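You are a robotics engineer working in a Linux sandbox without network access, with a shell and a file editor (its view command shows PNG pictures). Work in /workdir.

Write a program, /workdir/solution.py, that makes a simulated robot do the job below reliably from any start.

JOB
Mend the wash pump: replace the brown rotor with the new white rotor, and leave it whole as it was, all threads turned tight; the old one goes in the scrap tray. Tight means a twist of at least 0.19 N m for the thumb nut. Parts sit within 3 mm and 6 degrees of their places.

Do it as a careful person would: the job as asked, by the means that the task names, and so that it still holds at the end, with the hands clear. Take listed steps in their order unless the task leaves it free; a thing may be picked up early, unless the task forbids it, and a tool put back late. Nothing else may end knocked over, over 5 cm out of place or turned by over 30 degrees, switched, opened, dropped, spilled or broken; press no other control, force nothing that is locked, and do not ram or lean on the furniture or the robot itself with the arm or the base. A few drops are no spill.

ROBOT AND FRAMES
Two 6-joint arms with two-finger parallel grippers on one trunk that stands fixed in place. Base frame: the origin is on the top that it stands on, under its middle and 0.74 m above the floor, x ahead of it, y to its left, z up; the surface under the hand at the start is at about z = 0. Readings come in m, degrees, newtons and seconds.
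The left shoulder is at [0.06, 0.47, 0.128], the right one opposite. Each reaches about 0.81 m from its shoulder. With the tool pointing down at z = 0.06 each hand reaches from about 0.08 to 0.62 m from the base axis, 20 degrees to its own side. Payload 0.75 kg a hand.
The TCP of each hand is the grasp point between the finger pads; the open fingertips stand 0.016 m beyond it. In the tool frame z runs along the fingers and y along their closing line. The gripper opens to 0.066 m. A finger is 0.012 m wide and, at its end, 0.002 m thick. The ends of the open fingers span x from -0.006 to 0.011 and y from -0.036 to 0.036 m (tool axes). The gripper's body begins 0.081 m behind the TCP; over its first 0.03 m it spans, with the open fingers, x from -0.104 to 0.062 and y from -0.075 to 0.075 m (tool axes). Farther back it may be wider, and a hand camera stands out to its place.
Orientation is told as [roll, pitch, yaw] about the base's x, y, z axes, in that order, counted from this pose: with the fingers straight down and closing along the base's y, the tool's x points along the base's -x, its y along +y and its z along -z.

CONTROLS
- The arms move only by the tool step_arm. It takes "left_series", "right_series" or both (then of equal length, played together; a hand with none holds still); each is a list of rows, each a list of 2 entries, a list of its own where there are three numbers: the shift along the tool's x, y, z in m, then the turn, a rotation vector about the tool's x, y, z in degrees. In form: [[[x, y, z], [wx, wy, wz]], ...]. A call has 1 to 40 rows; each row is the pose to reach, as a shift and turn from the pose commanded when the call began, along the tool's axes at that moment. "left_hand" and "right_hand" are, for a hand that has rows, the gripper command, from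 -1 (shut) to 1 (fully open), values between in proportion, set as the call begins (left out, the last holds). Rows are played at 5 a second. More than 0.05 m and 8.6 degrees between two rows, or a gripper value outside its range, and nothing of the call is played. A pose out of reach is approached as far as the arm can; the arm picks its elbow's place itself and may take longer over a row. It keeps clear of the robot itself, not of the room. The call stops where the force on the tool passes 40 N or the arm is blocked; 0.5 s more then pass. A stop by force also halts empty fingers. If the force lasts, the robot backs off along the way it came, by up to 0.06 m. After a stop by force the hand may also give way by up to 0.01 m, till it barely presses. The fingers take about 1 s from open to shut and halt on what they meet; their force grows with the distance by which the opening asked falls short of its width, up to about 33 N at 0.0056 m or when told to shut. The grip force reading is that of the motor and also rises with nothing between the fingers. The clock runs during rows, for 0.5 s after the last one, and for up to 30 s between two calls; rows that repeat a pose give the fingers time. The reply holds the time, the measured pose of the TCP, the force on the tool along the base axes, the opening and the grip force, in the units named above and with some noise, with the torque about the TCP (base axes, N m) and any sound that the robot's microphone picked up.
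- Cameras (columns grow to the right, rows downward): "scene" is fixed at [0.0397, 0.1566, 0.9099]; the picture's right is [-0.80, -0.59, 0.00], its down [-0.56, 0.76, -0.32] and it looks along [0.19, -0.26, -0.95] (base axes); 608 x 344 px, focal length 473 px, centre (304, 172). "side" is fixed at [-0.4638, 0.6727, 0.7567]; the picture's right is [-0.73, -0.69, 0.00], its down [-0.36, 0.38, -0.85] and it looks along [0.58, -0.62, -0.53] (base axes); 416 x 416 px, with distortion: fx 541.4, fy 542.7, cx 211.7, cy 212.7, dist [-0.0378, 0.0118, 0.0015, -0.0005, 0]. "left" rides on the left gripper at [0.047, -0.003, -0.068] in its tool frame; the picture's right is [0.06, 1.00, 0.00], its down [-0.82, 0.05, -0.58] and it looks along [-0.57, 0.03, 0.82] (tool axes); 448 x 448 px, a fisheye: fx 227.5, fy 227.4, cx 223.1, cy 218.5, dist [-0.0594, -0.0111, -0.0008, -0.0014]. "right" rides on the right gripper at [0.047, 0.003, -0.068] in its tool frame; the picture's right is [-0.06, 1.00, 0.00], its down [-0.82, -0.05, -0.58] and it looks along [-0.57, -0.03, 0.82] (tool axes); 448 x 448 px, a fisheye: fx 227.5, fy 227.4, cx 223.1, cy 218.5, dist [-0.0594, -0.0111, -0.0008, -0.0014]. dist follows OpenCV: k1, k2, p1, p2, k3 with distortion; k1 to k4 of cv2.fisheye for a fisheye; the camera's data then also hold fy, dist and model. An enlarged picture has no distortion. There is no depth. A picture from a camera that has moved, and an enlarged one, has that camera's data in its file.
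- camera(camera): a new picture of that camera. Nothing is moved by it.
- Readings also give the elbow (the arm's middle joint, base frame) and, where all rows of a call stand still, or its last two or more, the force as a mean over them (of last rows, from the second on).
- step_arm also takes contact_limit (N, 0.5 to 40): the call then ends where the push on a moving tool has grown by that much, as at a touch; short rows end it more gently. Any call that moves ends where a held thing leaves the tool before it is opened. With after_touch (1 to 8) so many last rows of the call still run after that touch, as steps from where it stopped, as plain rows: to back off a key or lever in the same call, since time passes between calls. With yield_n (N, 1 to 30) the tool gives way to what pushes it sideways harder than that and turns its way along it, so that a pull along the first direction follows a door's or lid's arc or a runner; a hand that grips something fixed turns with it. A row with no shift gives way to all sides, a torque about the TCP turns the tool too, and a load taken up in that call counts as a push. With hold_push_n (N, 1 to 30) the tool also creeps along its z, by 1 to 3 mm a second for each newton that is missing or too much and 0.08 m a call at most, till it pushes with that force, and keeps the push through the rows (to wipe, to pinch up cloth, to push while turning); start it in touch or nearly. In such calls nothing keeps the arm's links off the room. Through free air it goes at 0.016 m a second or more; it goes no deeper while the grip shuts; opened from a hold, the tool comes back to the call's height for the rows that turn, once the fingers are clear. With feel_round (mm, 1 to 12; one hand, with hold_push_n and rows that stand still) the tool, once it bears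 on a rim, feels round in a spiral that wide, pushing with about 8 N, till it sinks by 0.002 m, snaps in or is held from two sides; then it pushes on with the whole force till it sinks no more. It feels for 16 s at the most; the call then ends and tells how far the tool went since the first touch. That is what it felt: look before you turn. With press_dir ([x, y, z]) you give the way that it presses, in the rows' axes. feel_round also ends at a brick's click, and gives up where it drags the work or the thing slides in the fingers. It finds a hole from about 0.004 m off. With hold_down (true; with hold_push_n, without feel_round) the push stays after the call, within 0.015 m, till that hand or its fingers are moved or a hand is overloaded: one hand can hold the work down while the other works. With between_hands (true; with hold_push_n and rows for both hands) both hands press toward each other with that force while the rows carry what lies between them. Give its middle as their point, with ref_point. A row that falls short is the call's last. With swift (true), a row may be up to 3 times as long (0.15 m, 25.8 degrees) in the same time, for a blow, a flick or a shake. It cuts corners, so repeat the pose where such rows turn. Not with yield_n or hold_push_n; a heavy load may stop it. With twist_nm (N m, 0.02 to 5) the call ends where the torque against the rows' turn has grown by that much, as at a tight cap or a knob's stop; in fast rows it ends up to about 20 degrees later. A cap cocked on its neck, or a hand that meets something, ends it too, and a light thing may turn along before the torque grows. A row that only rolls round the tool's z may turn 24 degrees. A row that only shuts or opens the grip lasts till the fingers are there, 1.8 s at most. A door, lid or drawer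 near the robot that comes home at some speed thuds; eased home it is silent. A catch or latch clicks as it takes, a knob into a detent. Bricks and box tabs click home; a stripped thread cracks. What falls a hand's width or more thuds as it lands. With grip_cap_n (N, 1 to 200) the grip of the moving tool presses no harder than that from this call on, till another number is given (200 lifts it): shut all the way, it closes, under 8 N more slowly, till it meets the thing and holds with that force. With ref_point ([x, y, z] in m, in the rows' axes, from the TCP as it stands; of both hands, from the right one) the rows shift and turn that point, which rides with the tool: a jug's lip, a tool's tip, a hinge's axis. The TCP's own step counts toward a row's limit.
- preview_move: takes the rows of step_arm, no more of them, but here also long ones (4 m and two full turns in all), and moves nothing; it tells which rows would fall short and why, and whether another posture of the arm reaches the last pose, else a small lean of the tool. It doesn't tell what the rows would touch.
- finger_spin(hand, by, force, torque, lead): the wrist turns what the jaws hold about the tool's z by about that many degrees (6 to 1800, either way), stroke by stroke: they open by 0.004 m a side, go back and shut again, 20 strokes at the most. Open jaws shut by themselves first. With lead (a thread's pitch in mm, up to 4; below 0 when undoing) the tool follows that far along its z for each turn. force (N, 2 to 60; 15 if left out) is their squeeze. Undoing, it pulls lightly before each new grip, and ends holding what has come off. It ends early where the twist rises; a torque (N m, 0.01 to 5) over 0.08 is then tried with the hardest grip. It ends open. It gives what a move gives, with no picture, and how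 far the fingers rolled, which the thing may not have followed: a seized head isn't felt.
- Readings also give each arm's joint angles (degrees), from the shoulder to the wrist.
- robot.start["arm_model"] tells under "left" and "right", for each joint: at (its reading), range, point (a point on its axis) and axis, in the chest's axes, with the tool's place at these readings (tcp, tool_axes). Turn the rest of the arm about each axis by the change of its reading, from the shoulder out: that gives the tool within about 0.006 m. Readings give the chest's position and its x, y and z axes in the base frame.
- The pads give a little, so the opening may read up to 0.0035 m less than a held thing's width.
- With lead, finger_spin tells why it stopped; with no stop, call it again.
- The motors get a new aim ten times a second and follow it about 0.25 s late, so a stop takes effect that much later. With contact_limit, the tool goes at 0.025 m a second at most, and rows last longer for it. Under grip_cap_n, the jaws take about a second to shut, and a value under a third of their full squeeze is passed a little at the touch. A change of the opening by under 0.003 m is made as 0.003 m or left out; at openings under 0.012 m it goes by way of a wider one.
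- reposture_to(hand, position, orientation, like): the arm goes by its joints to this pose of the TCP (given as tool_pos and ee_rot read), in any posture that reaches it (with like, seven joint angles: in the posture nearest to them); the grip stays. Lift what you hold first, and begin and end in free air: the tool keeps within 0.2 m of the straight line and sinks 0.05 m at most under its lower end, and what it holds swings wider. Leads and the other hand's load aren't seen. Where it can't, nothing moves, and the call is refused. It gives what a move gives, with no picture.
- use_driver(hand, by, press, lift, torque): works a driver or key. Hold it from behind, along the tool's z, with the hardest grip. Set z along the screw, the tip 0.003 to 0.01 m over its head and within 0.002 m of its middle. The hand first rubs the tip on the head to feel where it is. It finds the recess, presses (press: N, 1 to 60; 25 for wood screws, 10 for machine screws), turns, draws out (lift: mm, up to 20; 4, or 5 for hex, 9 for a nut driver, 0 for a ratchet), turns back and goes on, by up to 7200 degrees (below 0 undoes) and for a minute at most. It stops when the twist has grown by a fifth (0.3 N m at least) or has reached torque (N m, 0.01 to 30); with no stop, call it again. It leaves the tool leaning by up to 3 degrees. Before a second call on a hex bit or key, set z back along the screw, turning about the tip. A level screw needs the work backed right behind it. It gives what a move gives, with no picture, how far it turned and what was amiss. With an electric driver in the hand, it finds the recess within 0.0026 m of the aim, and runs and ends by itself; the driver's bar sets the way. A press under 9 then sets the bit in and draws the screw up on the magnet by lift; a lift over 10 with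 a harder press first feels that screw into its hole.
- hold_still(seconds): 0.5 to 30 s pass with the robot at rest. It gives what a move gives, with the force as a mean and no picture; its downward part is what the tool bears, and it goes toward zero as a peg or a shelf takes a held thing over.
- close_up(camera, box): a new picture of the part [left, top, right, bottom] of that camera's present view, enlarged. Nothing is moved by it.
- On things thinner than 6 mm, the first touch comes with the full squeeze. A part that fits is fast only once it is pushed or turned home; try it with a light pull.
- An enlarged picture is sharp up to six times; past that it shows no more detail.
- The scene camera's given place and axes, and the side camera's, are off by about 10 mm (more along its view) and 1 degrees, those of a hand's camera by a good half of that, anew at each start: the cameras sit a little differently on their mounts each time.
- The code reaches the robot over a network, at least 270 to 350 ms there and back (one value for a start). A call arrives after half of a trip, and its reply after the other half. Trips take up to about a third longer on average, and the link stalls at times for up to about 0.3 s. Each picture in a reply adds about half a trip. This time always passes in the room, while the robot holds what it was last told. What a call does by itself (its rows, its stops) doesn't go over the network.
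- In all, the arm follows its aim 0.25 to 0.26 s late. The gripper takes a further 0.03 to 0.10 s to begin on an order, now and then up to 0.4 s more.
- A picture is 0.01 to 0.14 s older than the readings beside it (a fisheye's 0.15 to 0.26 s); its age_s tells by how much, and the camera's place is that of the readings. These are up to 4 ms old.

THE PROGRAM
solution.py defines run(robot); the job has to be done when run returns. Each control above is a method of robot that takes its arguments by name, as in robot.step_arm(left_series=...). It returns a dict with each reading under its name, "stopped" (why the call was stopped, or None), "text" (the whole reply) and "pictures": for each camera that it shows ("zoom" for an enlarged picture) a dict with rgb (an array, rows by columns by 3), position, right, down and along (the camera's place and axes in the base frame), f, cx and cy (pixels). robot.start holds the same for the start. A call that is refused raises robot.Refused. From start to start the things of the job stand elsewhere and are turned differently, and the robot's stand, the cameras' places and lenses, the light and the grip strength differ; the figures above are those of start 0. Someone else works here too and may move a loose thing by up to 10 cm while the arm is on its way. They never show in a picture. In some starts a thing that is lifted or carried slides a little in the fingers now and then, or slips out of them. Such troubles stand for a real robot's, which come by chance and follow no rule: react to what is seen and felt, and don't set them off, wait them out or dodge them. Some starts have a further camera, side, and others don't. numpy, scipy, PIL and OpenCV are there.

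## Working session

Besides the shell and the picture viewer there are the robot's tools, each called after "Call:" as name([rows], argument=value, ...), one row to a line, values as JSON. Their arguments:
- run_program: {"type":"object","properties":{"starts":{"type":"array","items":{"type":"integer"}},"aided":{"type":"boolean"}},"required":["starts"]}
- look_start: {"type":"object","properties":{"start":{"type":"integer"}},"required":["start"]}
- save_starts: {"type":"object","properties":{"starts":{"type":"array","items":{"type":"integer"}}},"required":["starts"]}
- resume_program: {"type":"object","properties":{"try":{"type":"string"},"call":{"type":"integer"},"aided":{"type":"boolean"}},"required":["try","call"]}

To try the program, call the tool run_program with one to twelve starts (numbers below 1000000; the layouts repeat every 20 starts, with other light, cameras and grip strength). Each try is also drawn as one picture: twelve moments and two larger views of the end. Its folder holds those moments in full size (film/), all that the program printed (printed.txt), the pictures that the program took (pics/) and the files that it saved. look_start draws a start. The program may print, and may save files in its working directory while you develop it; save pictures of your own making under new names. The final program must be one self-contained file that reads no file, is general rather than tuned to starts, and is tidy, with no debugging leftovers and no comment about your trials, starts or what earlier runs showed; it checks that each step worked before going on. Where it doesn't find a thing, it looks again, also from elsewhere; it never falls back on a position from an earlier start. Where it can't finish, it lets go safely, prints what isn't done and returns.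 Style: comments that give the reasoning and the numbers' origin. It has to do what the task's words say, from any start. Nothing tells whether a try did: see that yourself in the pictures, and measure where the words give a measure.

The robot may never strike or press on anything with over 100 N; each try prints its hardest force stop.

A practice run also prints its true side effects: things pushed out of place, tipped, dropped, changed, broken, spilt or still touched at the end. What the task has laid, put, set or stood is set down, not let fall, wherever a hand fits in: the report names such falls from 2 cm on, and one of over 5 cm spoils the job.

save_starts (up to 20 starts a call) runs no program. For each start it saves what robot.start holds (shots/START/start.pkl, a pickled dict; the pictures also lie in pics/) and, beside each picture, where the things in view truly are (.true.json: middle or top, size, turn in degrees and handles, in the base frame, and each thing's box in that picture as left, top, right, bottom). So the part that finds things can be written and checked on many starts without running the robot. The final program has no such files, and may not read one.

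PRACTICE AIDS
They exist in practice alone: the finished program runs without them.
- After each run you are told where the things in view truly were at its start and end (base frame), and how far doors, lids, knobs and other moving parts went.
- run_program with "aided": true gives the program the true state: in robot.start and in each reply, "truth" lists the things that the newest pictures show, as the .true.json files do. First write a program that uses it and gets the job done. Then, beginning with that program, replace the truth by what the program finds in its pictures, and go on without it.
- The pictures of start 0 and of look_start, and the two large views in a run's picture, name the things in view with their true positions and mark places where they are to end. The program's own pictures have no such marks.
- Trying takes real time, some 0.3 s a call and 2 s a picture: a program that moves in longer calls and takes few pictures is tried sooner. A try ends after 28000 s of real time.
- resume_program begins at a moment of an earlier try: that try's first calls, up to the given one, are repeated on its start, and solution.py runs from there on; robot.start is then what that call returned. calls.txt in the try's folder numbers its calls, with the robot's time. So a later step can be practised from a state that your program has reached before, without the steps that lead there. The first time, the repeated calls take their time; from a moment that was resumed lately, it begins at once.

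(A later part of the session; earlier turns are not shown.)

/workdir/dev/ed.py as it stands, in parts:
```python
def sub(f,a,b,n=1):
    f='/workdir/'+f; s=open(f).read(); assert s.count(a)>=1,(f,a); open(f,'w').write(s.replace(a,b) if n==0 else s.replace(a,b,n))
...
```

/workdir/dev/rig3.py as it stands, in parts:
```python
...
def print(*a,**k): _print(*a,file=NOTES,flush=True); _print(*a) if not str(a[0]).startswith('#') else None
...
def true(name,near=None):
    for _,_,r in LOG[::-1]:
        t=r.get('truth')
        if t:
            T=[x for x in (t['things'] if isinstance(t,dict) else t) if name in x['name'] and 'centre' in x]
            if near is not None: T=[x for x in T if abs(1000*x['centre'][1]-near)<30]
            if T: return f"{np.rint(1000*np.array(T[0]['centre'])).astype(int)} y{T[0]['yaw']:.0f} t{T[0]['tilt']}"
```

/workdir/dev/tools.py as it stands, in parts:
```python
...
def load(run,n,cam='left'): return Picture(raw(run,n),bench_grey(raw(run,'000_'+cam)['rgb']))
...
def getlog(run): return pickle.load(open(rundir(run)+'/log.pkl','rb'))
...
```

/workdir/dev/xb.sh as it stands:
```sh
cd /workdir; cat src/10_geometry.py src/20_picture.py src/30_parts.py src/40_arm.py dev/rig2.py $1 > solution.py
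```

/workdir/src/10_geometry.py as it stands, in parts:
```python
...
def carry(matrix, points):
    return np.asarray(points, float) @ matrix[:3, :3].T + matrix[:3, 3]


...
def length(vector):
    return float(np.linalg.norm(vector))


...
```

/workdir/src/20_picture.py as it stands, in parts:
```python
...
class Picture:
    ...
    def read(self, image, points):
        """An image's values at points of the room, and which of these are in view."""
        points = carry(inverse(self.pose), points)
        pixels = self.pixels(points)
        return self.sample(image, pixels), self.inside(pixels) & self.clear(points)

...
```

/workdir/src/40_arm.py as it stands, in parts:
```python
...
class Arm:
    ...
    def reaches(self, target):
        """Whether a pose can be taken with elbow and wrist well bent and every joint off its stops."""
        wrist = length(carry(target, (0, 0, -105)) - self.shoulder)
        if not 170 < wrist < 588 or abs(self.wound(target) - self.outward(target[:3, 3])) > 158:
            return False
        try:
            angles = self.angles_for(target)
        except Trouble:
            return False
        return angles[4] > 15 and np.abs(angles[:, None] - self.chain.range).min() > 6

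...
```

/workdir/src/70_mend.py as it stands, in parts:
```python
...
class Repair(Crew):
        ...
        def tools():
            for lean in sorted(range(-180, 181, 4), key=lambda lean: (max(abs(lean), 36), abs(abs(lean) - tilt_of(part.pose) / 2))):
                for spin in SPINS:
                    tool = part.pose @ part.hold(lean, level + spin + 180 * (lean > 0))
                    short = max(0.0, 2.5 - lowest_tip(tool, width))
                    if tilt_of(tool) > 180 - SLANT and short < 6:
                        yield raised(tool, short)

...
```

```bash
cd /workdir && sed -n 290,560p src/70_mend.py
```

```text
            arm.settle(raised(tool, part.entry + 32), 3, 4)
            if not self.feel(arm):
                return False
            self.see_pump(arm)
            goal = self.seat_of(part) @ upright((0, 0, 0), spin)
            tool = goal @ inverse(part.grip)
            if self.room(arm, tool, self.opening(part), loaded=False) < -ROOM:
                return False
            arm.glide(raised(tool, part.entry + 5))
            arm.settle(raised(tool, part.entry + 3), 0.35, 1.5, part.grip[:3, 3])
            for height, allowed in ((part.entry - 8.5, 4.0), (-2.5, 4.5))[:1 if part.entry < 10 else 2]:
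                arm.glide(raised(tool, height), 10)
                arm.shake_to(raised(tool, height))
                self.feel(arm)
                note("down", part.name, gap(part.pose, goal))
                if part.pose[2, 3] > goal[2, 3] + height + allowed:
                    break
            else:
                return True
            arm.glide(raised(tool, part.entry + 32))
        print(f"the {part.name} does not go in; taking it anew")
        return False

    def see_tray(self):
        for picture in self.wide_pictures():
            self.tray = find_tray(picture)
            if self.tray is not None:
                return
        raise Trouble("the scrap tray is nowhere to be seen")

    def scrap(self, arm):
        """Stand the held part in the middle of the tray. Tells whether that can be done as it is held."""
        self.see_tray()
        self.use(arm)
        tool, room = self.choose(arm, self.poses_for(arm, upright(self.tray), inverse(arm.held.grip)), lift=60)
        if room > -ROOM:
            self.set_down(arm, tool)
        return room > -ROOM

    # --- the nuts ---

    def at_nut(self, nut, yaw):
        return pointing_down(nut.pose[:3, 3] + (NUT_WAIST + TIP) * UP, yaw)

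    def straddle_nut(self, arm, nut, way):
        """Bring the open fingers round a nut on its stud, ready for a stroke: way is 1 to undo, -1 to do up."""
        self.straddle(arm, nut, self.at_nut(nut, arm.outward(nut.middle) - way * STROKE / 2))

    def stroke(self, arm, nut, way, pace, **options):
        """Turn the nut as far as the wrist goes and look how high it is. Tells whether a twist ended the stroke."""
        by = arm.outward(nut.middle) + way * STROKE / 2 - arm.wound(arm.tool)
        by = way * np.clip(way * by, 1, 36 * pace)
        stopped = arm.roll(by, pace, 0, PITCH * by / 360, **options)
        if abs(arm.width - 2 * nut.radius + 0.8) > 2.5 or not self.sight(arm, nut, [1, 1, 2, 0.3, 0.3, 1], 0):
            raise Trouble(f"the fingers have lost the {nut.name}")
        if way < 0 and not stopped:
            self.drag.append(arm.reading("torque")[2])
        note("stroke", way, pace, bool(stopped), nut.pose[2, 3], carry(inverse(arm.tool), nut.middle), arm.reading("torque")[2])
        return stopped

    def swing_back(self, arm, nut, way):
        """Let go and turn back for the next stroke; the joints' friction lets the hand creep, so centre it anew."""
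        yaw = arm.outward(nut.middle) - way * STROKE / 2
        arm.roll(yaw - arm.wound(arm.tool), 23, self.opening(nut))
        miss = gap(self.at_nut(nut, yaw), arm.tool)
        if length(miss[:2]) > 1.5 or abs(miss[2]) > 2.5:
            arm.settle(self.at_nut(nut, yaw), 1.0, 2.2)

    def unscrew(self, arm, nut):
        """Turn a nut up till it is off its thread, with a stroke to spare, and keep hold of it."""
        self.straddle_nut(arm, nut, 1)
        spare = 0
        for _ in range(14):
            self.stroke(arm, nut, 1, 10 if nut.pose[2, 3] < NUT_DOWN + 0.8 else 23)
            spare += nut.pose[2, 3] > nut.seat - 0.8
            if spare > 2:
                return self.grasp(arm, nut)
            self.swing_back(arm, nut, 1)
        raise Trouble(f"the {nut.name} does not come undone")

    def tighten(self, arm, nut):
        """The last few degrees. Tells whether the twist, less the wrist's friction, has reached TIGHT.

        A nut that stands fast rolls out of the fingers unless it lies in the middle of the pads.
        """
        arm.fingers(self.opening(nut))
        yaw = max(arm.wound(arm.tool), arm.outward(nut.middle) - STROKE / 2 + 90)
        arm.settle(self.at_nut(nut, yaw) @ pose((-PAD_MIDDLE, 0, 0)))
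        arm.fingers(0)
        if arm.roll(-45, 3, twist_nm=0.7 * TIGHT):
            for _ in range(8):
                arm.roll(-3, 1.5)   # the twist grows by 0.012 N m a degree
                nut.twist = arm.reading("torque")[2] - np.median(self.drag or [0.1])
                note("twist", nut.twist, arm.wound(arm.tool) - yaw, arm.width, carry(inverse(arm.tool), nut.middle))
                if nut.twist >= TIGHT:
                    return True
        return False

    def screw_down(self, arm, nut):
        """Turn a nut down its stud, slowly near the end, where a late stop would tear the fingers off it."""
        arm.held = None
        for _ in range(18):
            low = nut.pose[2, 3] < NUT_DOWN + 1.8
            if self.stroke(arm, nut, -1, 8 if low else 23, twist_nm=0.07 if low else 0.15) and low and self.tighten(arm, nut):
                return self.release(arm, nut)
            self.swing_back(arm, nut, -1)
        raise Trouble(f"the {nut.name} does not come tight")

    # --- the steps ---

    def back_off(self, arm):
        """After trouble: give up a part that is gone, and get the hand up into free air."""
        if arm.held and arm.width < 2 * arm.held.radius - 8:
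            arm.held.lose()
            arm.held = None
        if not arm.held:
            arm.fingers(min(66, max(arm.width + 11, 36)))
        if arm.tool[2, 3] < 170:
            arm.glide(raised(arm.tool, 40), 30)

    def persist(self, attempt, troubled=False):
        """Repeat an attempt till it tells that its aim is reached, or till one trouble keeps coming back."""
        troubles = []
        for _ in range(15):
            try:
                if troubled and self.working:
                    self.back_off(self.working)
                troubled = False
                if attempt():
                    return
            except Trouble as trouble:
                troubled = True
                troubles.append(str(trouble))
                if troubles.count(str(trouble)) > 2:
                    raise
                print(f"{trouble}; trying again")
        raise Trouble("fifteen attempts have failed")

    def take(self, arm, part, goal):
        if self.on_stud(part):
            self.unscrew(arm, part)
        else:
            self.straddle(arm, part, self.plan_hold(arm, part, goal) if part.stands else self.plan_righting(arm, part))
            self.grasp(arm, part)
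        self.lift(arm, part)

    def move_part(self, part, done, put=None, goal=None):
        """One attempt to bring a part somewhere. Tells whether it was there already.

        A part that is held askew or by the wrong arm is put down on the bench, to be taken anew.
        """
        if not self.working.held:
            arm = self.find(part)
            if done(part):
                return True
            self.take(self.use(arm), part, goal)
        arm = self.working
        if not (put and arm is self.owner(part, part.middle) and part.lean < 40 and put(arm)):
            self.park(arm)
        return False

    def take_off(self, part):
        return self.move_part(part, lambda part: part.stands and part.pose[2, 3] < 5)

    def in_tray(self, part):
        if self.tray is None or self.on_pump(part):
            return False
        self.overlook(self.working, part.middle)
        self.see_tray()
        return length((part.middle - self.tray)[:2]) < 55   # half the tray's width

    def throw_away(self, part):
        return self.move_part(part, self.in_tray, self.scrap)

    def seated(self, part):
        off = six_of(inverse(self.seat_of(part)) @ part.pose)
        note("check", part.name, off)
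        return length(off[:2]) < 2 and off[2] < 2.5 and tilt_of(part.pose) < 3

    def put_in(self, part):
        def put(arm):
            if self.seat(arm):
                self.release(arm, part)
            return not arm.held

        return self.move_part(part, self.seated, put, self.seat_of(part))

    def screw_on(self, nut):
        def put(arm):
            if nut.lean > 6 or not self.seat(arm, STROKE / 2):   # the wrist has to turn about the stud
                return False
            self.screw_down(arm, nut)
            return True

        if self.move_part(nut, self.on_stud, put, self.seat_of(nut)):
            self.straddle_nut(self.left, nut, -1)
            self.screw_down(self.left, nut)
        return nut.twist >= TIGHT

    def check_tight(self, nut):
        """The second nut draws the housing down further, which can slacken the first."""
        arm = self.find(nut)
        self.straddle(arm, nut, self.at_nut(nut, arm.outward(nut.middle)) @ pose((-PAD_MIDDLE, 0, 0)))
        tight = self.tighten(arm, nut)
        self.release(arm, nut)
        return tight

    def prepare(self):
        self.set_up()
        for part in (self.housing, self.ring, self.old_rotor):
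            part.pose = self.seat_of(part)
        for nut in self.nuts:
            nut.pose = raised(self.seat_of(nut), NUT_DOWN - nut.seat)
        return True

    def find_room(self):
        arm = self.use(self.left)
        self.look_at(arm, self.parking(), 330, 0)
        self.see_plate(arm)
        return self.survey(arm)

    def leave(self):
        """Put down what may still be held, and take the hand away."""
        arm = self.working
        if arm and arm.held:
            self.park(arm)
        if arm:
            self.travel(arm, self.rest_pose(arm))
        return True

    def steps(self):
        """The job in the leaflet's order: what is to be done, and an attempt at it."""
        return ([("find the pump", self.prepare), ("find the white rotor", partial(self.find, self.new_rotor)),
                 ("find bare bench for the parts", self.find_room)]
                + [(f"take off the {part.name}", partial(self.take_off, part)) for part in self.nuts + [self.housing, self.ring]]
                + [("put the brown rotor in the scrap tray", partial(self.throw_away, self.old_rotor))]
                + [(f"put in the {part.name}", partial(self.put_in, part)) for part in (self.new_rotor, self.ring, self.housing)]
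                + [(f"screw on the {nut.name}", partial(self.screw_on, nut)) for nut in self.nuts]
                + [(f"check that the {nut.name} is tight", partial(self.check_tight, nut)) for nut in self.nuts[:1]]
                + [("take the hands away", self.leave)])


def run(robot):
    repair = Repair(robot)
    steps = repair.steps()
    try:
        while steps:
            repair.persist(steps[0][1])
            steps.pop(0)
    except Trouble as trouble:
        print(f"Stopped, since {trouble}. Not done: {', '.join(name for name, _ in steps)}.")
        with suppress(Trouble):
            repair.persist(repair.leave, troubled=True)
    else:
        print("The pump is mended; twist on the nuts: " + " and ".join(f"{nut.twist:.2f} N m" for nut in repair.nuts))
```

```bash
cd /workdir && ls dev runs && cat dev/b.sh dev/rig3.py dev/ed.py dev/job.py dev/exp_drop.py
```

```text
dev:
b.sh
ba0.py
base.py
c1.py
drops.py
drops_all.pkl
e1.py
e2.py
e3.py
e4.py
e5.py
e6.py
e7.py
e8.py
ed.py
exp_drop.py
job.py
kin.py
lay.py
lf.py
lp.py
m1.py
m2.py
m3.py
m4.py
m5.py
m6.py
mont.py
res.py
resume.py
rig.py
rig2.py
rig3.py
src_v16
t1.py
t10.py
t11.py
t12.py
t13.pkl
t13.py
t14.py
t15.py
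t16.py
t2.py
t3.py
t4.py
t5.py
t6.py
t7.py
t8.py
t9.py
tools.py
track.py
tt.py
vf.py
views.pkl
x1.py
xb.sh

runs:
002_start4
003_start4
004_start4
005_start4
006_start4
006_start9
007_start1
007_start4
007_start8
007_start9
008_start1
009_start1
010_start1
010_start2
011_start1
012_start12
012_start6
013_start1
014_start1
014_start6
014_start9
015_start6
016_start0
016_start10
016_start12
016_start14
016_start16
016_start18
016_start19
016_start2
016_start3
016_start5
016_start7
016_start9
017_start0
017_start1
017_start11
017_start13
017_start15
017_start16
017_start17
017_start2
017_start3
017_start4
017_start6
017_start8
cd /workdir; (cat src/*.py; echo "TRACE='calibrate identify lift seat back_off'.split()"; cat dev/rig3.py $1 $2) > solution.py; python -c "import ast;ast.parse(open('solution.py').read())"


# ---- development rig ----
import pickle,time,traceback
np.set_printoptions(precision=2,suppress=True,linewidth=200)
LOG=[]; FITS=[]
_call=Link.call
def _logged(self,name,**k):
    if not LOG: LOG.append(('start',{},self.robot.start))
    t=time.time(); r=_call(self,name,**k); LOG.append((name,k,dict(r,real=time.time()-t)))
    if r.get('stopped'): note('STOP',name,r['stopped'])
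    for l in r['text'].split('\n'):
        if 'sound' in l or 'heard' in l: note('SOUND',l)
    return r
Link.call=_logged
import sys
NOTES=open('notes.txt','w')
_print=print
def print(*a,**k): _print(*a,file=NOTES,flush=True); _print(*a) if not str(a[0]).startswith('#') else None
def note(*a): print(f'#{len(LOG)-1}',*[np.round(x,2) if isinstance(x,(float,np.floating)) else x for x in a])
_picture=Arm.picture
def _pic(self,points=None):
    p=_picture(self,points); p.n=len(LOG)-1; LOG[-1][2]['note']=dict(camera=p.pose,mount=self.mount(),width=self.width,side=self.side,grey=self.grey,fits=[]); return p
Arm.picture=_pic
_fit=Crew.fit
def _f(self,arm,picture,thing,guess,*a,**k):
    f=_fit(self,arm,picture,thing,guess,*a,**k)
    if hasattr(f,'rows'): LOG[picture.n][2]['note']['fits'].append(dict(name=thing.name,view=f.view,rows=f.rows,matched=f.matched,share=f.share,pose=f.pose,guess=guess,plate=self.plate.pose,held=arm.held is thing))
    return f
Crew.fit=_f
def _trace(cls,name):
    f=getattr(cls,name)
    def g(self,*a,**k):
        note(f't={self.link.readings["clock"]:.0f}',name,*[getattr(x,'name',getattr(x,'side','')) for x in a]); return f(self,*a,**k)
    setattr(cls,name,g)
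for _n in TRACE: _trace(Repair,_n)
_init=Repair.__init__
def _i(self,robot): _init(self,robot); JOB.append(self)
JOB=[]; Repair.__init__=_i
_run=run
def run(robot):
    t=time.time()
    try: _run(robot)
    finally:
        print('real',round(time.time()-t),'cpu',round(time.process_time()))
        b=JOB[0].bench; LOG[0][2]['bench']=dict(bare=b.bare,clutter=b.clutter,heights=b.heights)
        pickle.dump(LOG,open('log.pkl','wb'))

# snapshots
import io,zlib,base64
class _P(pickle.Pickler):
    def persistent_id(s,o):
        if isinstance(o,type) and globals().get(o.__name__) is o and o.__name__!='partial' and o.__module__==Link.__module__: return o.__name__
        if isinstance(o,Link): return 'link'
        if isinstance(o,np.ndarray) and o.shape==(448,448,3) or isinstance(o,np.ndarray) and o.shape==(448,448,4): return 'none'
def _snap(job):
    b=io.BytesIO(); _P(b).dump(job.__dict__); return base64.b64encode(zlib.compress(b.getvalue())).decode()
def _restore(job,text):
    class U(pickle.Unpickler):
        def persistent_load(s,i): return job.link if i=='link' else None if i=='none' else globals()[i]
    job.__dict__.update(U(io.BytesIO(zlib.decompress(base64.b64decode(text)))).load())
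SNAPS=[]; RESUME=None; STOP=None; OFFSET=0
_steps=Repair.steps
def _st(self):
    first=0
    if RESUME:
        first=RESUME[0]; _restore(self,RESUME[1]); now=self.link.readings
        for k,r in SINCE:
            self.link.readings=r; arm=self.left if 'left_series' in k else self.right; row=k[arm.side+'_series'][-1]
            arm.aim=arm.reported() if r['stopped'] else arm.aim@nudge(np.r_[1000*np.array(row[0]),row[1]])
        self.link.readings=now
        if 'experiment' in globals(): return [('experiment',lambda:experiment(self) or True)]
    def wrap(i,name,f):
        def g():
            if not SNAPS or SNAPS[-1][0]!=i: SNAPS.append((i,OFFSET+max(0,len(LOG)-1),_snap(self))); note(f't={self.link.readings["clock"]:.0f} STEP {i}',name)
            return f()
        return g
    return [(name,wrap(i,name,f)) for i,(name,f) in enumerate(_steps(self))][first:STOP]
Repair.steps=_st
_run2=run
def run(robot):
    if RESUME:
        st=dict(robot.start if 'left_tool_pos' in robot.start else robot.hold_still(seconds=0.5)); st.update(FIRST); 
        class R:
            start=st; Refused=robot.Refused
            def __getattr__(s,n): return getattr(robot,n)
        r=R()
    try: _run2(r if RESUME else robot)
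    finally: pickle.dump((SNAPS,{k:LOG[0][2][k] for k in ('pictures','arm_model','chest position')}),open('snaps.pkl','wb'))

def true(name,near=None):
    for _,_,r in LOG[::-1]:
        t=r.get('truth')
        if t:
            T=[x for x in (t['things'] if isinstance(t,dict) else t) if name in x['name'] and 'centre' in x]
            if near is not None: T=[x for x in T if abs(1000*x['centre'][1]-near)<30]
            if T: return f"{np.rint(1000*np.array(T[0]['centre'])).astype(int)} y{T[0]['yaw']:.0f} t{T[0]['tilt']}"
def sub(f,a,b,n=1):
    f='/workdir/'+f; s=open(f).read(); assert s.count(a)>=1,(f,a); open(f,'w').write(s.replace(a,b) if n==0 else s.replace(a,b,n))
def between(f,a,b,new):
    f='/workdir/'+f; s=open(f).read(); i=s.index(a); j=s.index(b,i) if b else len(s); open(f,'w').write(s[:i]+new+s[j:])
exec(open('/workdir/dev/tools.py').read())
import io,zlib,base64
from types import SimpleNamespace as NS
def restore(run,step):
    S,F=pickle.load(open(rundir(run)+'/snaps.pkl','rb')); i,call,text=[s for s in S if s[0]==step][0]
    LOG=getlog(run); job=Repair(NS(start=LOG[0][2]))
    class U(pickle.Unpickler):
        def persistent_load(s,i): return job.link if i=='link' else None if i=='none' else globals()[i]
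    job.__dict__.update(U(io.BytesIO(zlib.decompress(base64.b64decode(text)))).load())
    job.link.readings=[r for _,_,r in LOG[:call-S[0][1]+1] if 'left_tool_pos' in r][-1]
    return job,LOG
def benchmap(job,k=3):
    b=job.bench; im=np.zeros(b.bare.shape+(3,),np.uint8); im[b.bare]=(120,120,120); im[b.clutter]=(0,0,200); im[b.heights>0]=(0,140,255)
    for t in b.known():
        d=distances(carry(inverse(t.pose),GRID.reshape(-1,3)+[0,0,t.solids[0][5]+1]),t.solids).reshape(b.bare.shape); im[d<0]=(255,100,0)
    return cv2.resize(im[::-1,::-1],None,fx=k,fy=k,interpolation=cv2.INTER_NEAREST)

# ---- experiment: drop each part and photograph it ----
RNG=[None]; DROPS=[]
def things():
    for _,_,r in LOG[::-1]:
        if r.get('truth'): return r['truth']
def drop(self,arm):
    rng=RNG[0]=RNG[0] or np.random.default_rng(int(1e4*abs(self.link.robot.start['left_tool_pos'][0])))
    part=arm.held
    near=self.parking(arm)+(0,30 if arm is self.left else -30,0)
    places=self.bench.free_places(self.housing,near)
    place=places[0] if len(places) else near
    lean=rng.choice([0,0,20,35,-30]); h=rng.uniform(50,120)
    tool=pose(place+(0,0,h+part.waist+TIP),turn([0,0,arm.outward(place)+rng.uniform(-30,30)])@turn([0,-lean,0])@FINGERS_DOWN)
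    if not arm.reaches(tool): tool=pointing_down(tool[:3,3],arm.outward(place)); lean=0
    self.travel(arm,tool); before=part.middle; arm.picture()
    arm.held=None; part.pose=None; arm.fingers(66); self.link.call('hold_still',seconds=2)
    self.look_at(arm,place,330,0); n0=len(LOG); self.bench.survey(arm.picture(),arm); self.scene_picture()
    key={'first':'nut','second':'nut','housing':'housing','diffuser':'ring','brown':'brown','white':'white'}[part.name.split()[0]]
    T=[x for n in (n0,n0+1) for x in LOG[n][2]['truth'] if key in x['name'] and 'centre' in x]
    T=[x for x in T if not any(o is not part and isinstance(o,type(part)) and o.pose is not None and length(o.middle-1000*np.array(x['centre']))<14 for o in self.bench.things)]
    if not T: note('DROP lost',part.name); return
    x=T[0]; c=1000*np.array(x['centre']); note('DROP',part.name,'lean',lean,'h',h,'moved',c-before,'tilt',x['tilt'],'size',x['size'])
    if c[2]<-20 or length(c-arm.shoulder)>600: return
    part.pose=upright((c[0],c[1],max(0,c[2]-part.height/2)),x['yaw']+90); pics=[]
    for height,aside,spin in ((160,35,0),(130,70,80),(130,70,-80)):
        try: self.look_at(arm,c,height,aside,spin)
        except Trouble as t: note(str(t)); continue
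        pics.append(len(LOG)); arm.picture(); arm.picture(box_about(c,part.span+22))
    DROPS.append(dict(name=part.name,truth=x,wide=n0,pics=pics,plate=self.plate.pose,motor=self.motor.pose,others={t.name:t.pose for t in self.bench.things}))
    pickle.dump(DROPS,open('drops.pkl','wb'))
def _steps2(self):
    def one(part):
        def f():
            arm=self.find(part); self.take(arm,part); drop(self,arm); return True
        return f
    return [("pump",self.prepare),("white",partial(self.find,self.new_rotor)),("room",self.find_room)]+[(p.name,one(p)) for p in self.nuts+[self.housing,self.ring,self.old_rotor,self.new_rotor]]
_steps=_steps2
Nut.twist=0
```

```bash
cd /workdir && cat dev/tools.py dev/t16.py dev/t15.py dev/t10.py dev/t12.py dev/drops.py
```

```text
import json,glob,os,sys,pickle
for f in sorted(glob.glob('/workdir/src/*.py')): exec(compile(open(f).read(),f,'exec'))
np.set_printoptions(precision=2,suppress=True,linewidth=200)
def rundir(run): return glob.glob(f'/workdir/runs/{int(run):03d}_*')[0] if not str(run).startswith('/') else run
def raw(run,n):
    f=glob.glob(f'{rundir(run)}/pics/{n}*.png')[0][:-4]
    d=json.load(open(f+'.json')); d={k:(np.array(v) if isinstance(v,list) else v) for k,v in d.items()}
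    d['rgb']=cv2.imread(f+'.png')[:,:,::-1].copy(); return d
def load(run,n,cam='left'): return Picture(raw(run,n),bench_grey(raw(run,'000_'+cam)['rgb']))
def draw(pic,fits=(),k=1,tag='',outl=()):
    im=np.clip(np.sqrt(np.maximum(pic.rgb,0))*170,0,255).astype(np.uint8)[:,:,::-1]; im=cv2.resize(im,None,fx=k,fy=k,interpolation=cv2.INTER_CUBIC)
    def dot(u,c): 
        if np.abs(u).max()<1e4: cv2.circle(im,tuple(np.rint(((u+0.5)*k-0.5)*16).astype(int)),14,c,-1,cv2.LINE_AA,4)
    for f in fits:
        if not hasattr(f,'rows'): continue
        for u,m in zip(pic.pixels(carry(f.view,f.rows[:,:3])),f.matched): dot(u,(0,255,0) if m else (0,0,255))
    for v,P in outl:
        for u in pic.pixels(carry(v,np.array(P)[:,:3])): dot(u,(255,255,0))
    cv2.putText(im,str(tag),(3,14),0,0.5,(0,255,255),1); return im
def sheet(I,cols=4,out='/workdir/pics/m.png'):
    H=max(i.shape[0] for i in I); W=max(i.shape[1] for i in I)
    I=[np.pad(i,((0,H-i.shape[0]),(0,W-i.shape[1]),(0,0))) for i in I]
    while len(I)%cols: I.append(I[0]*0)
    cv2.imwrite(out,np.vstack([np.hstack(I[i:i+cols]) for i in range(0,len(I),cols)]))
def six(T): return np.r_[T[:3,3],turn_vector(T)]
def getlog(run): return pickle.load(open(rundir(run)+'/log.pkl','rb'))
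def logpic(LOG,n,cam='left'):
    r=LOG[n][2]['pictures']; d=r.get('zoom') or r.get(cam) or list(r.values())[0]
    return Picture(d,bench_grey(LOG[0][2]['pictures'][cam]['rgb']))
def notepic(LOG,n):
    note=LOG[n][2]['note']; p=logpic(LOG,n,note['side']); p.camera=note['camera']; p.note=note; p.n=n; return p
def rect(p,c,z,half=36,k=11):
    g=np.arange(-half*k,half*k)/k; X,Y=np.meshgrid(g,g)
    P=np.stack([c[0]-Y,c[1]-X,0*X+z],-1); u=p.pixels(carry(inverse(p.camera),P.reshape(-1,3))).reshape(X.shape+(2,))
    im=np.clip(np.sqrt(np.maximum(p.sample(p.rgb,u),0))*170,0,255).astype(np.uint8)[:,:,::-1].copy()
    for r in range(5,half+1,5):
        for a in range(0,360,90):
            cv2.ellipse(im,(half*k,half*k),(r*k,r*k),0,a-4,a+4,(0,255,0),1)
    cv2.putText(im,f'{p.n} z{z}',(3,14),0,0.5,(0,255,255),1); return im
from scipy.optimize import least_squares
def fitcirc(pics,c,r,z,inner,mix=0,step=0.05,solids=(),side=0,span=90,fixz=False,tag='',fixc=False):
    x=np.array([c[0],c[1],r,z],float); x0=x.copy()
    for spread in (6,4,2.5,1.5):
        obs=[]
        for p in pics:
            eye=p.camera[:3,3]-[x[0],x[1],0]
            rows=circle(np.array([0,0,x[3]]),x[2],inner,mix,step,90,None if not side else side*eye,span)
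            rows=rows[~hidden(rows[:,:3],eye,solids)]
            if len(rows)<5: continue
            v=inverse(p.camera)@pose((x[0],x[1],0)); u,nn=in_picture(p,rows,v); ok=p.inside(u,4)
            if ok.sum()<5: continue
            g,f=nearest_edges(p,rows[ok],u[ok],nn[ok],spread)
            obs.append((p,unit(rows[ok][f][:,:3]*[1,1,0]),(u[ok]+g[:,None]*nn[ok])[f],nn[ok][f]))
        def res(y): return np.concatenate([((p.pixels(carry(inverse(p.camera),d*y[2]+[y[0],y[1],y[3]]))-t)*nn).sum(1) for p,d,t,nn in obs]+[[1000*fixz*(y[3]-z)],1000*fixc*(y[:2]-x0[:2])])
        s=least_squares(res,x,loss='cauchy',f_scale=max(0.7,spread/2)); x=s.x
    print(f'{tag:22s} c {x[:2]} r {x[2]:.2f} z {x[3]:.2f}  n {len(s.fun)} med {np.median(np.abs(s.fun)):.2f}'); return x
exec(open('/workdir/dev/t12.py').read().split('K=220')[0])
R=pickle.load(open('/workdir/dev/t13.pkl','rb'))
def mk(step,tops,holes):
    def edges(self,eye):
        rows = np.vstack([drum(28.75, 0, 32, eye, -1,step=step), drum(14.85, 33, 55.5, eye, -1,step=step),
                          flanks((30, -8.7, 16.5), (52, -8.7, 16.5), 8.9, eye, -1,step=step)]
                         + [drum(8, 0, 31.8, eye, -1, y=y,step=step) for y in STUDS])
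        rows=[self.unhidden(rows, eye, beyond=True)]
        if eye[2]>56 and tops:
            rows.append(circle((0,0,31.8),28.5,-1,LIGHT,tops,90,eye,60))
            rows+=[circle((0,y,31.8),7.8,-1,LIGHT,tops,36,eye-(0,y,0),60) for y in STUDS]
        return np.vstack(rows)
    return edges
V=[(0.1,0,0),(0.05,0,0),(0.03,0,0),(0.05,0.03,0),(0.03,0.03,0)]
def drops(v):
    Housing.edges=mk(*v); S=[]
    for i,n,g,s in R:
        x=D[i]
        if x['name']!='housing': continue
        c,part=crew_for(x); z=dp(x,n); S.append(c.fit(arm_of(z),z,part,g,[4,4,3,1,1,4],25).share)
    return np.round([np.mean(S),*np.sort(S)[:5]],2)
def logs(run):
    LOG=getlog(run); out=[]
    for n,(name,k,r) in enumerate(LOG):
        for f in r.get('note',{}).get('fits',[]):
            if f['name']!='housing': continue
            z=notepic(LOG,n); z.pose=z.camera; z.rgb=(list(r['pictures'].values())[0]['rgb']/z.note['grey']).astype(np.float32); z.mixes=z.rgb@MIXES.T
            c=Crew.__new__(Crew); c.plate=Plate('p',f['plate']); c.bench=Bench([]); row=[]
            for v in V:
                Housing.edges=mk(*v); g=c.fit(arm_of(z),z,Housing('h'),f['guess'],*(([2,2,4,3,3,2],40,(0,6,12)) if f['held'] else ([4,4,3,1,1,4],25,(0,-5,5))))
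                row.append(np.r_[g.share,six(inverse(f['pose'])@g.pose)])
            out.append((f['held'],row))
    return out
if __name__=='__main__':
    pool=Pool(2)
    for v,s in zip(V,pool.map(drops,V)): print(v,s)
    L=sum(pool.map(logs,[f'/workdir/runs/016_start{s}' for s in (0,2,3,9,10,14,18,19)]),[])
    for held in (0,1):
        A=np.array([r for h,r in L if h==held]); print('held',held,len(A))
        for j,v in enumerate(V): print(v,'share',A[:,j,0].mean().round(2),np.sort(A[:,j,0])[:4],'d mean',A[:,j,1:].mean(0),'max',np.abs(A[:,j,1:]).max(0))
exec(open('/workdir/dev/t12.py').read().split('K=220')[0])
R=pickle.load(open('/workdir/dev/t13.pkl','rb')); I=[]
for i,n,g,s in R:
    if i not in (36,28): continue
    x=D[i]; c,part=crew_for(x); z=dp(x,n); f=c.fit(arm_of(z),z,part,g,[4,4,8,4,4,4],0)
    print(i,n,f.share,six(f.pose),x['last'])
    z.rgb=z.rgb*1.8; im=draw(z,[f],k=3); u=(z.pixels(carry(f.view,(0,0,16)))*3).astype(int); I.append(np.pad(im,((400,400),(400,400),(0,0)))[u[1]+70:u[1]+730,u[0]+70:u[0]+730])
sheet(I,3)
exec(open('/workdir/dev/tools.py').read())
import time
for s in range(20):
    st=pickle.load(open(f'/workdir/shots/{s}/start.pkl','rb')); d=st['pictures']['scene']; p=Picture(d,bench_grey(d['rgb']))
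    t=json.load(open(glob.glob(f'/workdir/shots/{s}/pics/*scene.true.json')[0])); T={x['name']:x for x in (t['things'] if isinstance(t,dict) else t)}
    t0=time.time(); L=find_leaflet(p); dt=time.time()-t0
    tr=upright(1000*np.array(T['leaflet']['centre'])*[1,1,0],T['leaflet']['yaw']+90)@pose((-96.5,0,0)) if 'leaflet' in T else np.eye(4)
    leaf=Leaflet('l',L); sp=spots_like(p,Rotor('w','white')); sp=sp[~Bench([leaf]).hides(sp,p.pose[:3,3])] if len(sp) else sp
    w=1000*np.array(T['white rotor']['centre']) if 'white rotor' in T else np.zeros(3)
    print(s,None if L is None else six(inverse(tr)@L)[[0,1,5]],round(dt,1),len(sp),np.linalg.norm(sp[:,:2]-w[:2],axis=1)[:6])
exec(open('/workdir/dev/t11.py').read().split('def one(i)')[0])
K=220 if len(sys.argv)<2 else 500
def one(i):
    x=D[i]; c,part=crew_for(x); t=time.process_time()
    true=1000*np.array(x['last']['centre'])+(x['plate'][:3,3]-(1000*np.array(x['true_motor']['centre'])+(14,0,0)))*(1,1,0)
    tops=c.bench.tops()
    m=x['pics'][0]; S=spots_like(dp(x,m),part,tops); d=[length((s-true)[:2]) for s in S]
    z=dp(x,m+1); s=S[np.argmin(d)] if len(S) and min(d)<40 else true
    G=likely_poses(z,part,s,np.array([0.]))
    worth=lambda f:f.count*(2-1/max(f.share,0.01))*(1.15 if f.flat else 1)
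    def fit(z,g,flat,reach,sl):
        f=c.fit(arm_of(z),z,part,g,[sl,sl,3]+([1,1,10] if flat else [8,8,8]),reach); f.flat=flat; return f
    fits=[fit(z,g,tilt_of(g)%179<1.01,25,6) for g in G]
    fits.sort(key=lambda f:-worth(f))
    top=[fits[k] for k in part.distinct([f.pose for f in fits],3)]
    top+=[f for f in fits if f.flat and f not in top][:2]
    z2=dp(x,x['pics'][min(1,len(x['pics'])-1)]+1)
    for f in top:
        f.second=fit(z2,f.pose,f.flat,40,5); f.total=worth(f)+worth(f.second)
    top.sort(key=lambda f:-f.total)
    out=f"{i:2d} {x['name'][:14]:14s} t{x['last']['tilt']:3d} {time.process_time()-t:4.1f}s "+' | '.join(f"t{tilt_of(f.pose):3.0f}/{tilt_of(f.second.pose):3.0f}{'f' if f.flat else ' '} {f.share:.2f}/{f.second.share:.2f} {f.total:3.0f}" for f in top[:3])+f"  d{carry(top[0].pose,(0,0,part.height/2))-true}"
    return out,[draw(z,top[:1],k=K/z.size[0],tag=i),draw(z2,[top[0].second],k=K/z2.size[0],tag=i)]
if __name__=='__main__':
    ids=[int(a) for a in sys.argv[1:]] or range(len(D))
    R=Pool(2).map(one,ids,1)
    for o,_ in R: print(o)
    sheet([im for _,I in R for im in I],4 if len(ids)<17 else 10)
exec(open('/workdir/dev/job.py').read())
def all_drops():
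    if os.path.exists('/workdir/dev/drops_all.pkl'): return pickle.load(open('/workdir/dev/drops_all.pkl','rb'))
    D=[]
    for d in sorted(glob.glob('/workdir/runs/017_*')):
        if not os.path.exists(d+'/drops.pkl'): continue
        LOG=getlog(d)
        for x in pickle.load(open(d+'/drops.pkl','rb')):
            x['run']=d[-7:].strip('_s').replace('tart',''); x['data']={}
            for n in [x['wide']]+[m+k for m in x['pics'] for k in (0,1)]:
                r=LOG[n][2]; x['data'][n]=(list(r['pictures'].values())[0],{k:v for k,v in r['note'].items() if k!='fits'})
            last=[t for n in x['data'] for t in LOG[n][2]['truth'] if t['name']==x['truth']['name'] and np.linalg.norm(np.array(t['centre'])-x['truth']['centre'])<0.03]
            x['last']=last[-1]; x['true_motor']=[t for t in LOG[0][2]['truth'] if 'motor' in t['name']][0]
            D.append(x)
    pickle.dump(D,open('/workdir/dev/drops_all.pkl','wb')); return D
def dpic(x,n):
    d,note=x['data'][n]; p=Picture(d,note['grey']); p.pose=note['camera']; p.note=note; return p
```

```bash
cd /workdir && cat > dev/t17.py <<'EOF'
exec(open('/workdir/dev/job.py').read())
# where did the robot say "out of reach"? and elbow angles of commanded poses
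import re
for d in sorted(glob.glob('/workdir/runs/01[67]_*')):
    if not os.path.exists(d+'/log.pkl'): continue
    LOG=getlog(d); out=[]
    for n,(name,k,r) in enumerate(LOG):
        if 'out of reach' in r.get('text',''):
            side='left' if 'left_series' in k else 'right'
            out.append((n,side,np.array(r[side+'_joint angles'])[[0,1,3,4,5,6]],[l for l in r['text'].split('\n') if 'out of reach' in l][0][:260]))
    print(d[-11:],len(LOG),len(out))
    for o in out[:4]: print('   ',*o)
st=LOG[0][2]
print(st['arm_model']['left'])
EOF
OMP_NUM_THREADS=1 python dev/t17.py
```

```text
/016_start0 524 0
016_start10 541 0
016_start12 289 0
016_start14 521 0
016_start16 182 0
016_start18 582 0
016_start19 525 0
/016_start2 531 0
/016_start3 546 0
/016_start5 547 0
/016_start7 371 0
/016_start9 536 0
/017_start0 167 5
    148 left [103.2 -28.  143.2  -1.7  75.3  63. ] left hand out of reach, approached as far as the arm can: row 8 (row 8: the arm would meet the robot's body; short by 0.001 m and 6.0 degrees)
    149 left [103.2 -28.  143.2  -1.7  75.1  63. ] left hand out of reach, approached as far as the arm can: row 1 (row 1: the arm would meet the robot's body; short by 0.016 m and 0.0 degrees)
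    153 left [ 100.   -10.9  128.6   -0.6   85.2 -174.9] left hand out of reach, approached as far as the arm can: row 13 (row 13: joint 6 at its end (1 is at the shoulder); short by 0.003 m and 9.0 degrees)
    159 left [105.8  18.3  70.5  -5.  107.7  36.4] left hand out of reach, approached as far as the arm can: row 19 (row 19: the arm would meet the robot's body; short by 0.004 m and 1.0 degrees)
/017_start1 284 0
017_start11 266 0
017_start13 395 0
017_start15 395 21
    334 right [ 73.8  54.5  21.8   0.6 104.6  13. ] right hand out of reach, approached as far as the arm can: row 2 (row 2: joint 3 at its end (1 is at the shoulder); short by 0.017 m and 0.0 degrees)
    336 right [ 73.8  54.5  19.    0.6 106.6  13. ] right hand out of reach, approached as far as the arm can: row 1 (row 1: the arm is stretched; short by 0.02 m and 0.0 degrees)
    339 right [ 65.5  57.9  15.4   1.3 106.7  16.8] right hand out of reach, approached as far as the arm can: row 5 (row 5: the arm is stretched; short by 0.015 m and 1.0 degrees)
    340 right [ 71.   59.3  13.4   1.3 103.7  11. ] right hand out of reach, approached as far as the arm can: row 3 (row 3: the arm is stretched; short by 0.013 m and 2.0 degrees)
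017_start16 284 0
017_start17 422 0
/017_start2 307 0
/017_start3 272 0
/017_start4 303 0
/017_start6 408 0
/017_start8 317 0
{'at': [29.45, -4.86, 0.0, 94.91, 0.05, 91.11, 29.25], 'range': [[-175.0, 175.0], [-104.0, 70.0], [0.0, 0.0], [2.0, 178.0], [-175.0, 175.0], [-105.0, 126.0], [-175.0, 175.0]], 'point': [[0.06, 0.47, -0.048], [0.06, 0.47, 0.0], [0.06, 0.47, 0.0], [0.0895, 0.4533, 0.304], [0.2637, 0.355, 0.3038], [0.3508, 0.3058, 0.3038], [0.3489, 0.3068, 0.199]], 'axis': [[0.0, 0.0, -1.0], [0.4917, 0.8708, 0.0], [0.0, 0.0, 0.0], [0.4917, 0.8708, 0.0], [-0.8708, 0.4917, 0.0008], [0.4917, 0.8708, -0.0009], [0.018, -0.0091, 0.9998]], 'slides': [False, False, False, False, False, False, False], 'tcp': [0.3472, 0.3077, 0.1041], 'tool_axes': [[-0.9998, 0.0027, 0.0172], [0.0028, 1.0, 0.0091], [-0.0172, 0.0091, -0.9998]]}
```

```bash
cd /workdir && python - <<'EOF'
exec(open('dev/ed.py').read())
sub('src/40_arm.py','''        """Whether a pose can be taken with elbow and wrist well bent and every joint off its stops."""
        wrist = length(carry(target, (0, 0, -105)) - self.shoulder)
        if not 170 < wrist < 588 or''','''        """Whether a pose can be taken with elbow and wrist well bent and every joint off its stops.

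        By the arm's model the wrist lies 200 behind the TCP and gets 606 from the shoulder at most.
        """
        wrist = length(carry(target, (0, 0, -200)) - self.shoulder)
        if not 220 < wrist < 592 or''')
EOF
cat shots/3/pics/*scene.true.json | head -c 3500; cat dev/lay.py; python - <<'EOF'
import pickle
st=pickle.load(open('/workdir/shots/3/start.pkl','rb')); print({k:v for k,v in st.items() if k not in('pictures','arm_model','text')})
EOF
```

```text
{"time_s": 0.0, "things": [{"name": "pump motor", "centre": [0.206, 0.08, 0.055], "size": [0.122, 0.091, 0.094], "yaw": -90.0, "tilt": 0, "foot_top_z": [0.008, 0.102], "box": [295, 207, 331, 249]}, {"name": "white rotor", "centre": [0.095, 0.059, 0.023], "size": [0.034, 0.034, 0.046], "yaw": 41.0, "tilt": 0, "foot_top_z": [0.0, 0.046], "box": [280, 260, 293, 274]}, {"name": "pump housing", "centre": [0.236, 0.08, 0.086], "size": [0.12, 0.09, 0.056], "yaw": -90.0, "tilt": 0, "foot_top_z": [0.058, 0.114], "box": [295, 208, 333, 241]}, {"name": "thumb nut", "centre": [0.22, 0.132, 0.097], "size": [0.025, 0.025, 0.014], "yaw": -90.0, "tilt": 0, "foot_top_z": [0.09, 0.104], "box": [293, 203, 303, 213]}, {"name": "thumb nut", "centre": [0.22, 0.028, 0.097], "size": [0.025, 0.025, 0.014], "yaw": -90.0, "tilt": 0, "foot_top_z": [0.09, 0.104], "box": [323, 229, 332, 239]}, {"name": "scrap", "top": [0.355, -0.044, 0.004], "size": [0.144, 0.104], "yaw": -111.0}, {"name": "scrap tray", "centre": [0.355, -0.044, 0.015], "size": [0.15, 0.11, 0.03], "yaw": -111.0, "tilt": 0, "foot_top_z": [0.0, 0.03], "box": [349, 194, 408, 257]}, {"name": "leaflet", "centre": [0.569, 0.14, 0.133], "size": [0.42, 0.193, 0.265], "yaw": -93.0, "tilt": 0, "foot_top_z": [0.0, 0.265], "box": [304, 31, 466, 185]}]}exec(open('/workdir/dev/tools.py').read())
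for s in range(20):
    T={}
    for f in glob.glob(f'/workdir/shots/{s}/pics/*.true.json'):
        for x in json.load(open(f))['things']: T[x['name']]=x
    g=lambda n:1000*np.array(T[n]['centre'])[:2]
    l=g('leaflet'); a=np.radians(T['leaflet']['yaw']+90); n=np.array([np.cos(a),np.sin(a)]); t=np.array([-n[1],n[0]])
    def d(p): q=p-l; return (round(-(q@n)-96),round(abs(q@t)-210))
    p=g('pump housing')-[16,0]; w=g('white rotor') if 'white rotor' in T else np.zeros(2); tr=g('scrap tray')
    st=pickle.load(open(f'/workdir/shots/{s}/start.pkl','rb')); c=st['pictures']['scene']
    print(s,'pump',p,d(p),'white',w,d(w),'tray',tr,T['scrap tray']['yaw'],d(tr),'R',round(length(tr-[60,-470])),'cam',(1000*c['position']).round(),round(c['f']),'side' in st['pictures'])
{'stopped': None, 'clock': 0.0, 'left_tool_pos': [0.3881, 0.382, 0.2578], 'left_ee_rot': [0.3, 1.0, -0.1], 'left_contact_force': [-0.4, -0.7, 0.3], 'left_torque': [-0.03, 0.01, 0.02], 'left_width': 0.066, 'left_grip_force': 0.0, 'left_joint angles': [15.0, -2.9, 0.0, 87.7, 0.0, 96.3, 14.9], 'left_elbow': [0.1031, 0.4579, 0.4309], 'right_tool_pos': [0.347, -0.0555, 0.229], 'right_ee_rot': [-1.1, 0.8, 0.5], 'right_contact_force': [-1.8, -1.0, -0.8], 'right_torque': [0.02, -0.02, 0.01], 'right_width': 0.066, 'right_grip_force': 0.0, 'right_joint angles': [55.3, 35.7, 0.0, 36.5, 0.1, 109.2, 54.7], 'right_elbow': [0.1869, -0.286, 0.337], 'chest position': [-0.0, -0.0, 0.1281], 'chest axes': [[1.0, -0.0002, 0.0], [0.0002, 1.0, 0.0], [0.0, 0.0, 1.0]]}
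```

```bash
cd /workdir && cat > dev/t18.py <<'EOF'
exec(open('/workdir/dev/tools.py').read())
for s in range(20):
    T={}
    for f in glob.glob(f'/workdir/shots/{s}/pics/*.true.json'):
        for x in json.load(open(f))['things']: T[x['name']]=x
    print(s,[(n,np.rint(1000*np.array(x['centre'])[:2]).astype(int).tolist(),x['yaw']) for n,x in T.items() if 'centre' in x and n not in('thumb nut','pump housing','leaflet')])
print(T)
EOF
python dev/t18.py
```

```text
0 [('pump motor', [156, 30], -90.0), ('white rotor', [290, 130], -134.0), ('diffuser ring', [170, 30], -90.0), ('brown rotor', [170, 30], -90.0), ('scrap tray', [274, -156], -77.0)]
1 [('pump motor', [206, 30], -90.0), ('white rotor', [155, -100], -164.0), ('diffuser ring', [220, 30], -90.0), ('brown rotor', [220, 30], -90.0), ('scrap tray', [335, -171], -96.0)]
2 [('pump motor', [156, 80], -90.0), ('white rotor', [76, 204], -120.0), ('diffuser ring', [170, 80], -90.0), ('brown rotor', [170, 80], -90.0), ('scrap tray', [230, -181], -82.0)]
3 [('pump motor', [206, 80], -90.0), ('white rotor', [95, 59], 41.0), ('scrap tray', [355, -44], -111.0)]
4 [('pump motor', [256, 80], -90.0), ('white rotor', [381, 216], 173.0), ('diffuser ring', [270, 80], -90.0), ('scrap tray', [314, -162], -104.0)]
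5 [('pump motor', [256, 80], -90.0), ('white rotor', [209, -45], -46.0), ('diffuser ring', [270, 80], -90.0), ('scrap tray', [310, -131], -95.0)]
6 [('pump motor', [206, 30], -90.0), ('white rotor', [332, -35], -126.0), ('diffuser ring', [220, 30], -90.0), ('brown rotor', [220, 30], -90.0), ('scrap tray', [340, -218], -90.0)]
7 [('pump motor', [256, 30], -90.0), ('white rotor', [69, -113], 151.0), ('diffuser ring', [270, 30], -90.0), ('brown rotor', [270, 30], -90.0), ('scrap tray', [429, -148], -96.0)]
8 [('pump motor', [256, 130], -90.0), ('white rotor', [168, 50], 107.0), ('brown rotor', [270, 130], -90.0), ('scrap tray', [301, -148], -116.0)]
9 [('pump motor', [155, -20], -90.0), ('white rotor', [274, -123], -96.0), ('diffuser ring', [170, -20], -90.0), ('brown rotor', [170, -20], -90.0), ('scrap tray', [235, -247], -86.0)]
10 [('pump motor', [256, 30], -90.0), ('white rotor', [69, -68], -33.0), ('diffuser ring', [270, 30], -90.0), ('brown rotor', [270, 30], -90.0), ('scrap tray', [358, -138], 13.0)]
11 [('pump motor', [256, 130], -90.0), ('white rotor', [409, 112], -76.0), ('brown rotor', [270, 130], -90.0), ('scrap tray', [453, -37], -80.0)]
12 [('pump motor', [206, 30], -90.0), ('white rotor', [305, -65], 40.0), ('diffuser ring', [220, 30], -90.0), ('brown rotor', [220, 30], -90.0), ('scrap tray', [270, -210], -97.0)]
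13 [('pump motor', [256, 80], -90.0), ('white rotor', [137, 128], 77.0), ('diffuser ring', [270, 80], -90.0), ('brown rotor', [270, 80], -90.0), ('scrap tray', [328, -170], -83.0)]
14 [('pump motor', [256, 130], -90.0), ('white rotor', [102, -40], -34.0), ('diffuser ring', [270, 130], -90.0), ('brown rotor', [270, 130], -90.0), ('scrap tray', [364, -123], -101.0)]
15 [('pump motor', [256, 80], -90.0), ('white rotor', [124, 66], -78.0), ('diffuser ring', [270, 80], -90.0), ('brown rotor', [270, 80], -90.0), ('scrap tray', [348, -119], -69.0)]
16 [('pump motor', [156, 30], -90.0), ('white rotor', [-73, -117], -5.0), ('diffuser ring', [170, 30], -90.0), ('brown rotor', [170, 30], -90.0), ('scrap tray', [262, -177], -109.0)]
17 [('pump motor', [256, 80], -90.0), ('white rotor', [177, -130], 161.0), ('diffuser ring', [270, 80], -90.0), ('scrap tray', [338, -138], -85.0)]
18 [('pump motor', [156, 130], -90.0), ('white rotor', [198, 21], 103.0), ('scrap tray', [214, -132], -108.0)]
19 [('pump motor', [256, 80], -90.0), ('white rotor', [99, -131], 88.0), ('diffuser ring', [270, 80], -90.0), ('brown rotor', [270, 80], -90.0), ('scrap tray', [326, -88], 81.0)]
{'pump motor': {'name': 'pump motor', 'centre': [0.256, 0.08, 0.055], 'size': [0.122, 0.091, 0.094], 'yaw': -90.0, 'tilt': 0, 'foot_top_z': [0.008, 0.102], 'box': [19, 26, 124, 119]}, 'white rotor': {'name': 'white rotor', 'centre': [0.099, -0.131, 0.023], 'size': [0.034, 0.034, 0.046], 'yaw': 88.0, 'tilt': 0, 'foot_top_z': [0.0, 0.046]}, 'diffuser ring': {'name': 'diffuser ring', 'centre': [0.27, 0.08, 0.071], 'size': [0.046, 0.046, 0.025], 'yaw': -90.0, 'tilt': 0, 'foot_top_z': [0.058, 0.083]}, 'pump housing': {'name': 'pump housing', 'centre': [0.286, 0.08, 0.086], 'size': [0.12, 0.09, 0.056], 'yaw': -90.0, 'tilt': 0, 'foot_top_z':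 [0.058, 0.114], 'box': [20, 30, 119, 133]}, 'thumb nut': {'name': 'thumb nut', 'centre': [0.27, 0.028, 0.097], 'size': [0.025, 0.025, 0.014], 'yaw': -90.0, 'tilt': 0, 'foot_top_z': [0.09, 0.104], 'box': [21, 69, 48, 103]}, 'brown rotor': {'name': 'brown rotor', 'centre': [0.27, 0.08, 0.055], 'size': [0.034, 0.034, 0.046], 'yaw': -90.0, 'tilt': 0, 'foot_top_z': [0.032, 0.078]}, 'scrap': {'name': 'scrap', 'top': [0.326, -0.088, 0.004], 'size': [0.144, 0.104], 'yaw': 81.0}, 'scrap tray': {'name': 'scrap tray', 'centre': [0.326, -0.088, 0.015], 'size': [0.15, 0.11, 0.03], 'yaw': 81.0, 'tilt': 0, 'foot_top_z': [0.0, 0.03], 'box': [-4, 64, 79, 170]}, 'leaflet': {'name': 'leaflet', 'centre': [0.545, -0.003, 0.133], 'size': [0.42, 0.193, 0.265], 'yaw': -82.0, 'tilt': 0, 'foot_top_z': [0.0, 0.265], 'box': [-7, 149, 187, 381]}}
```

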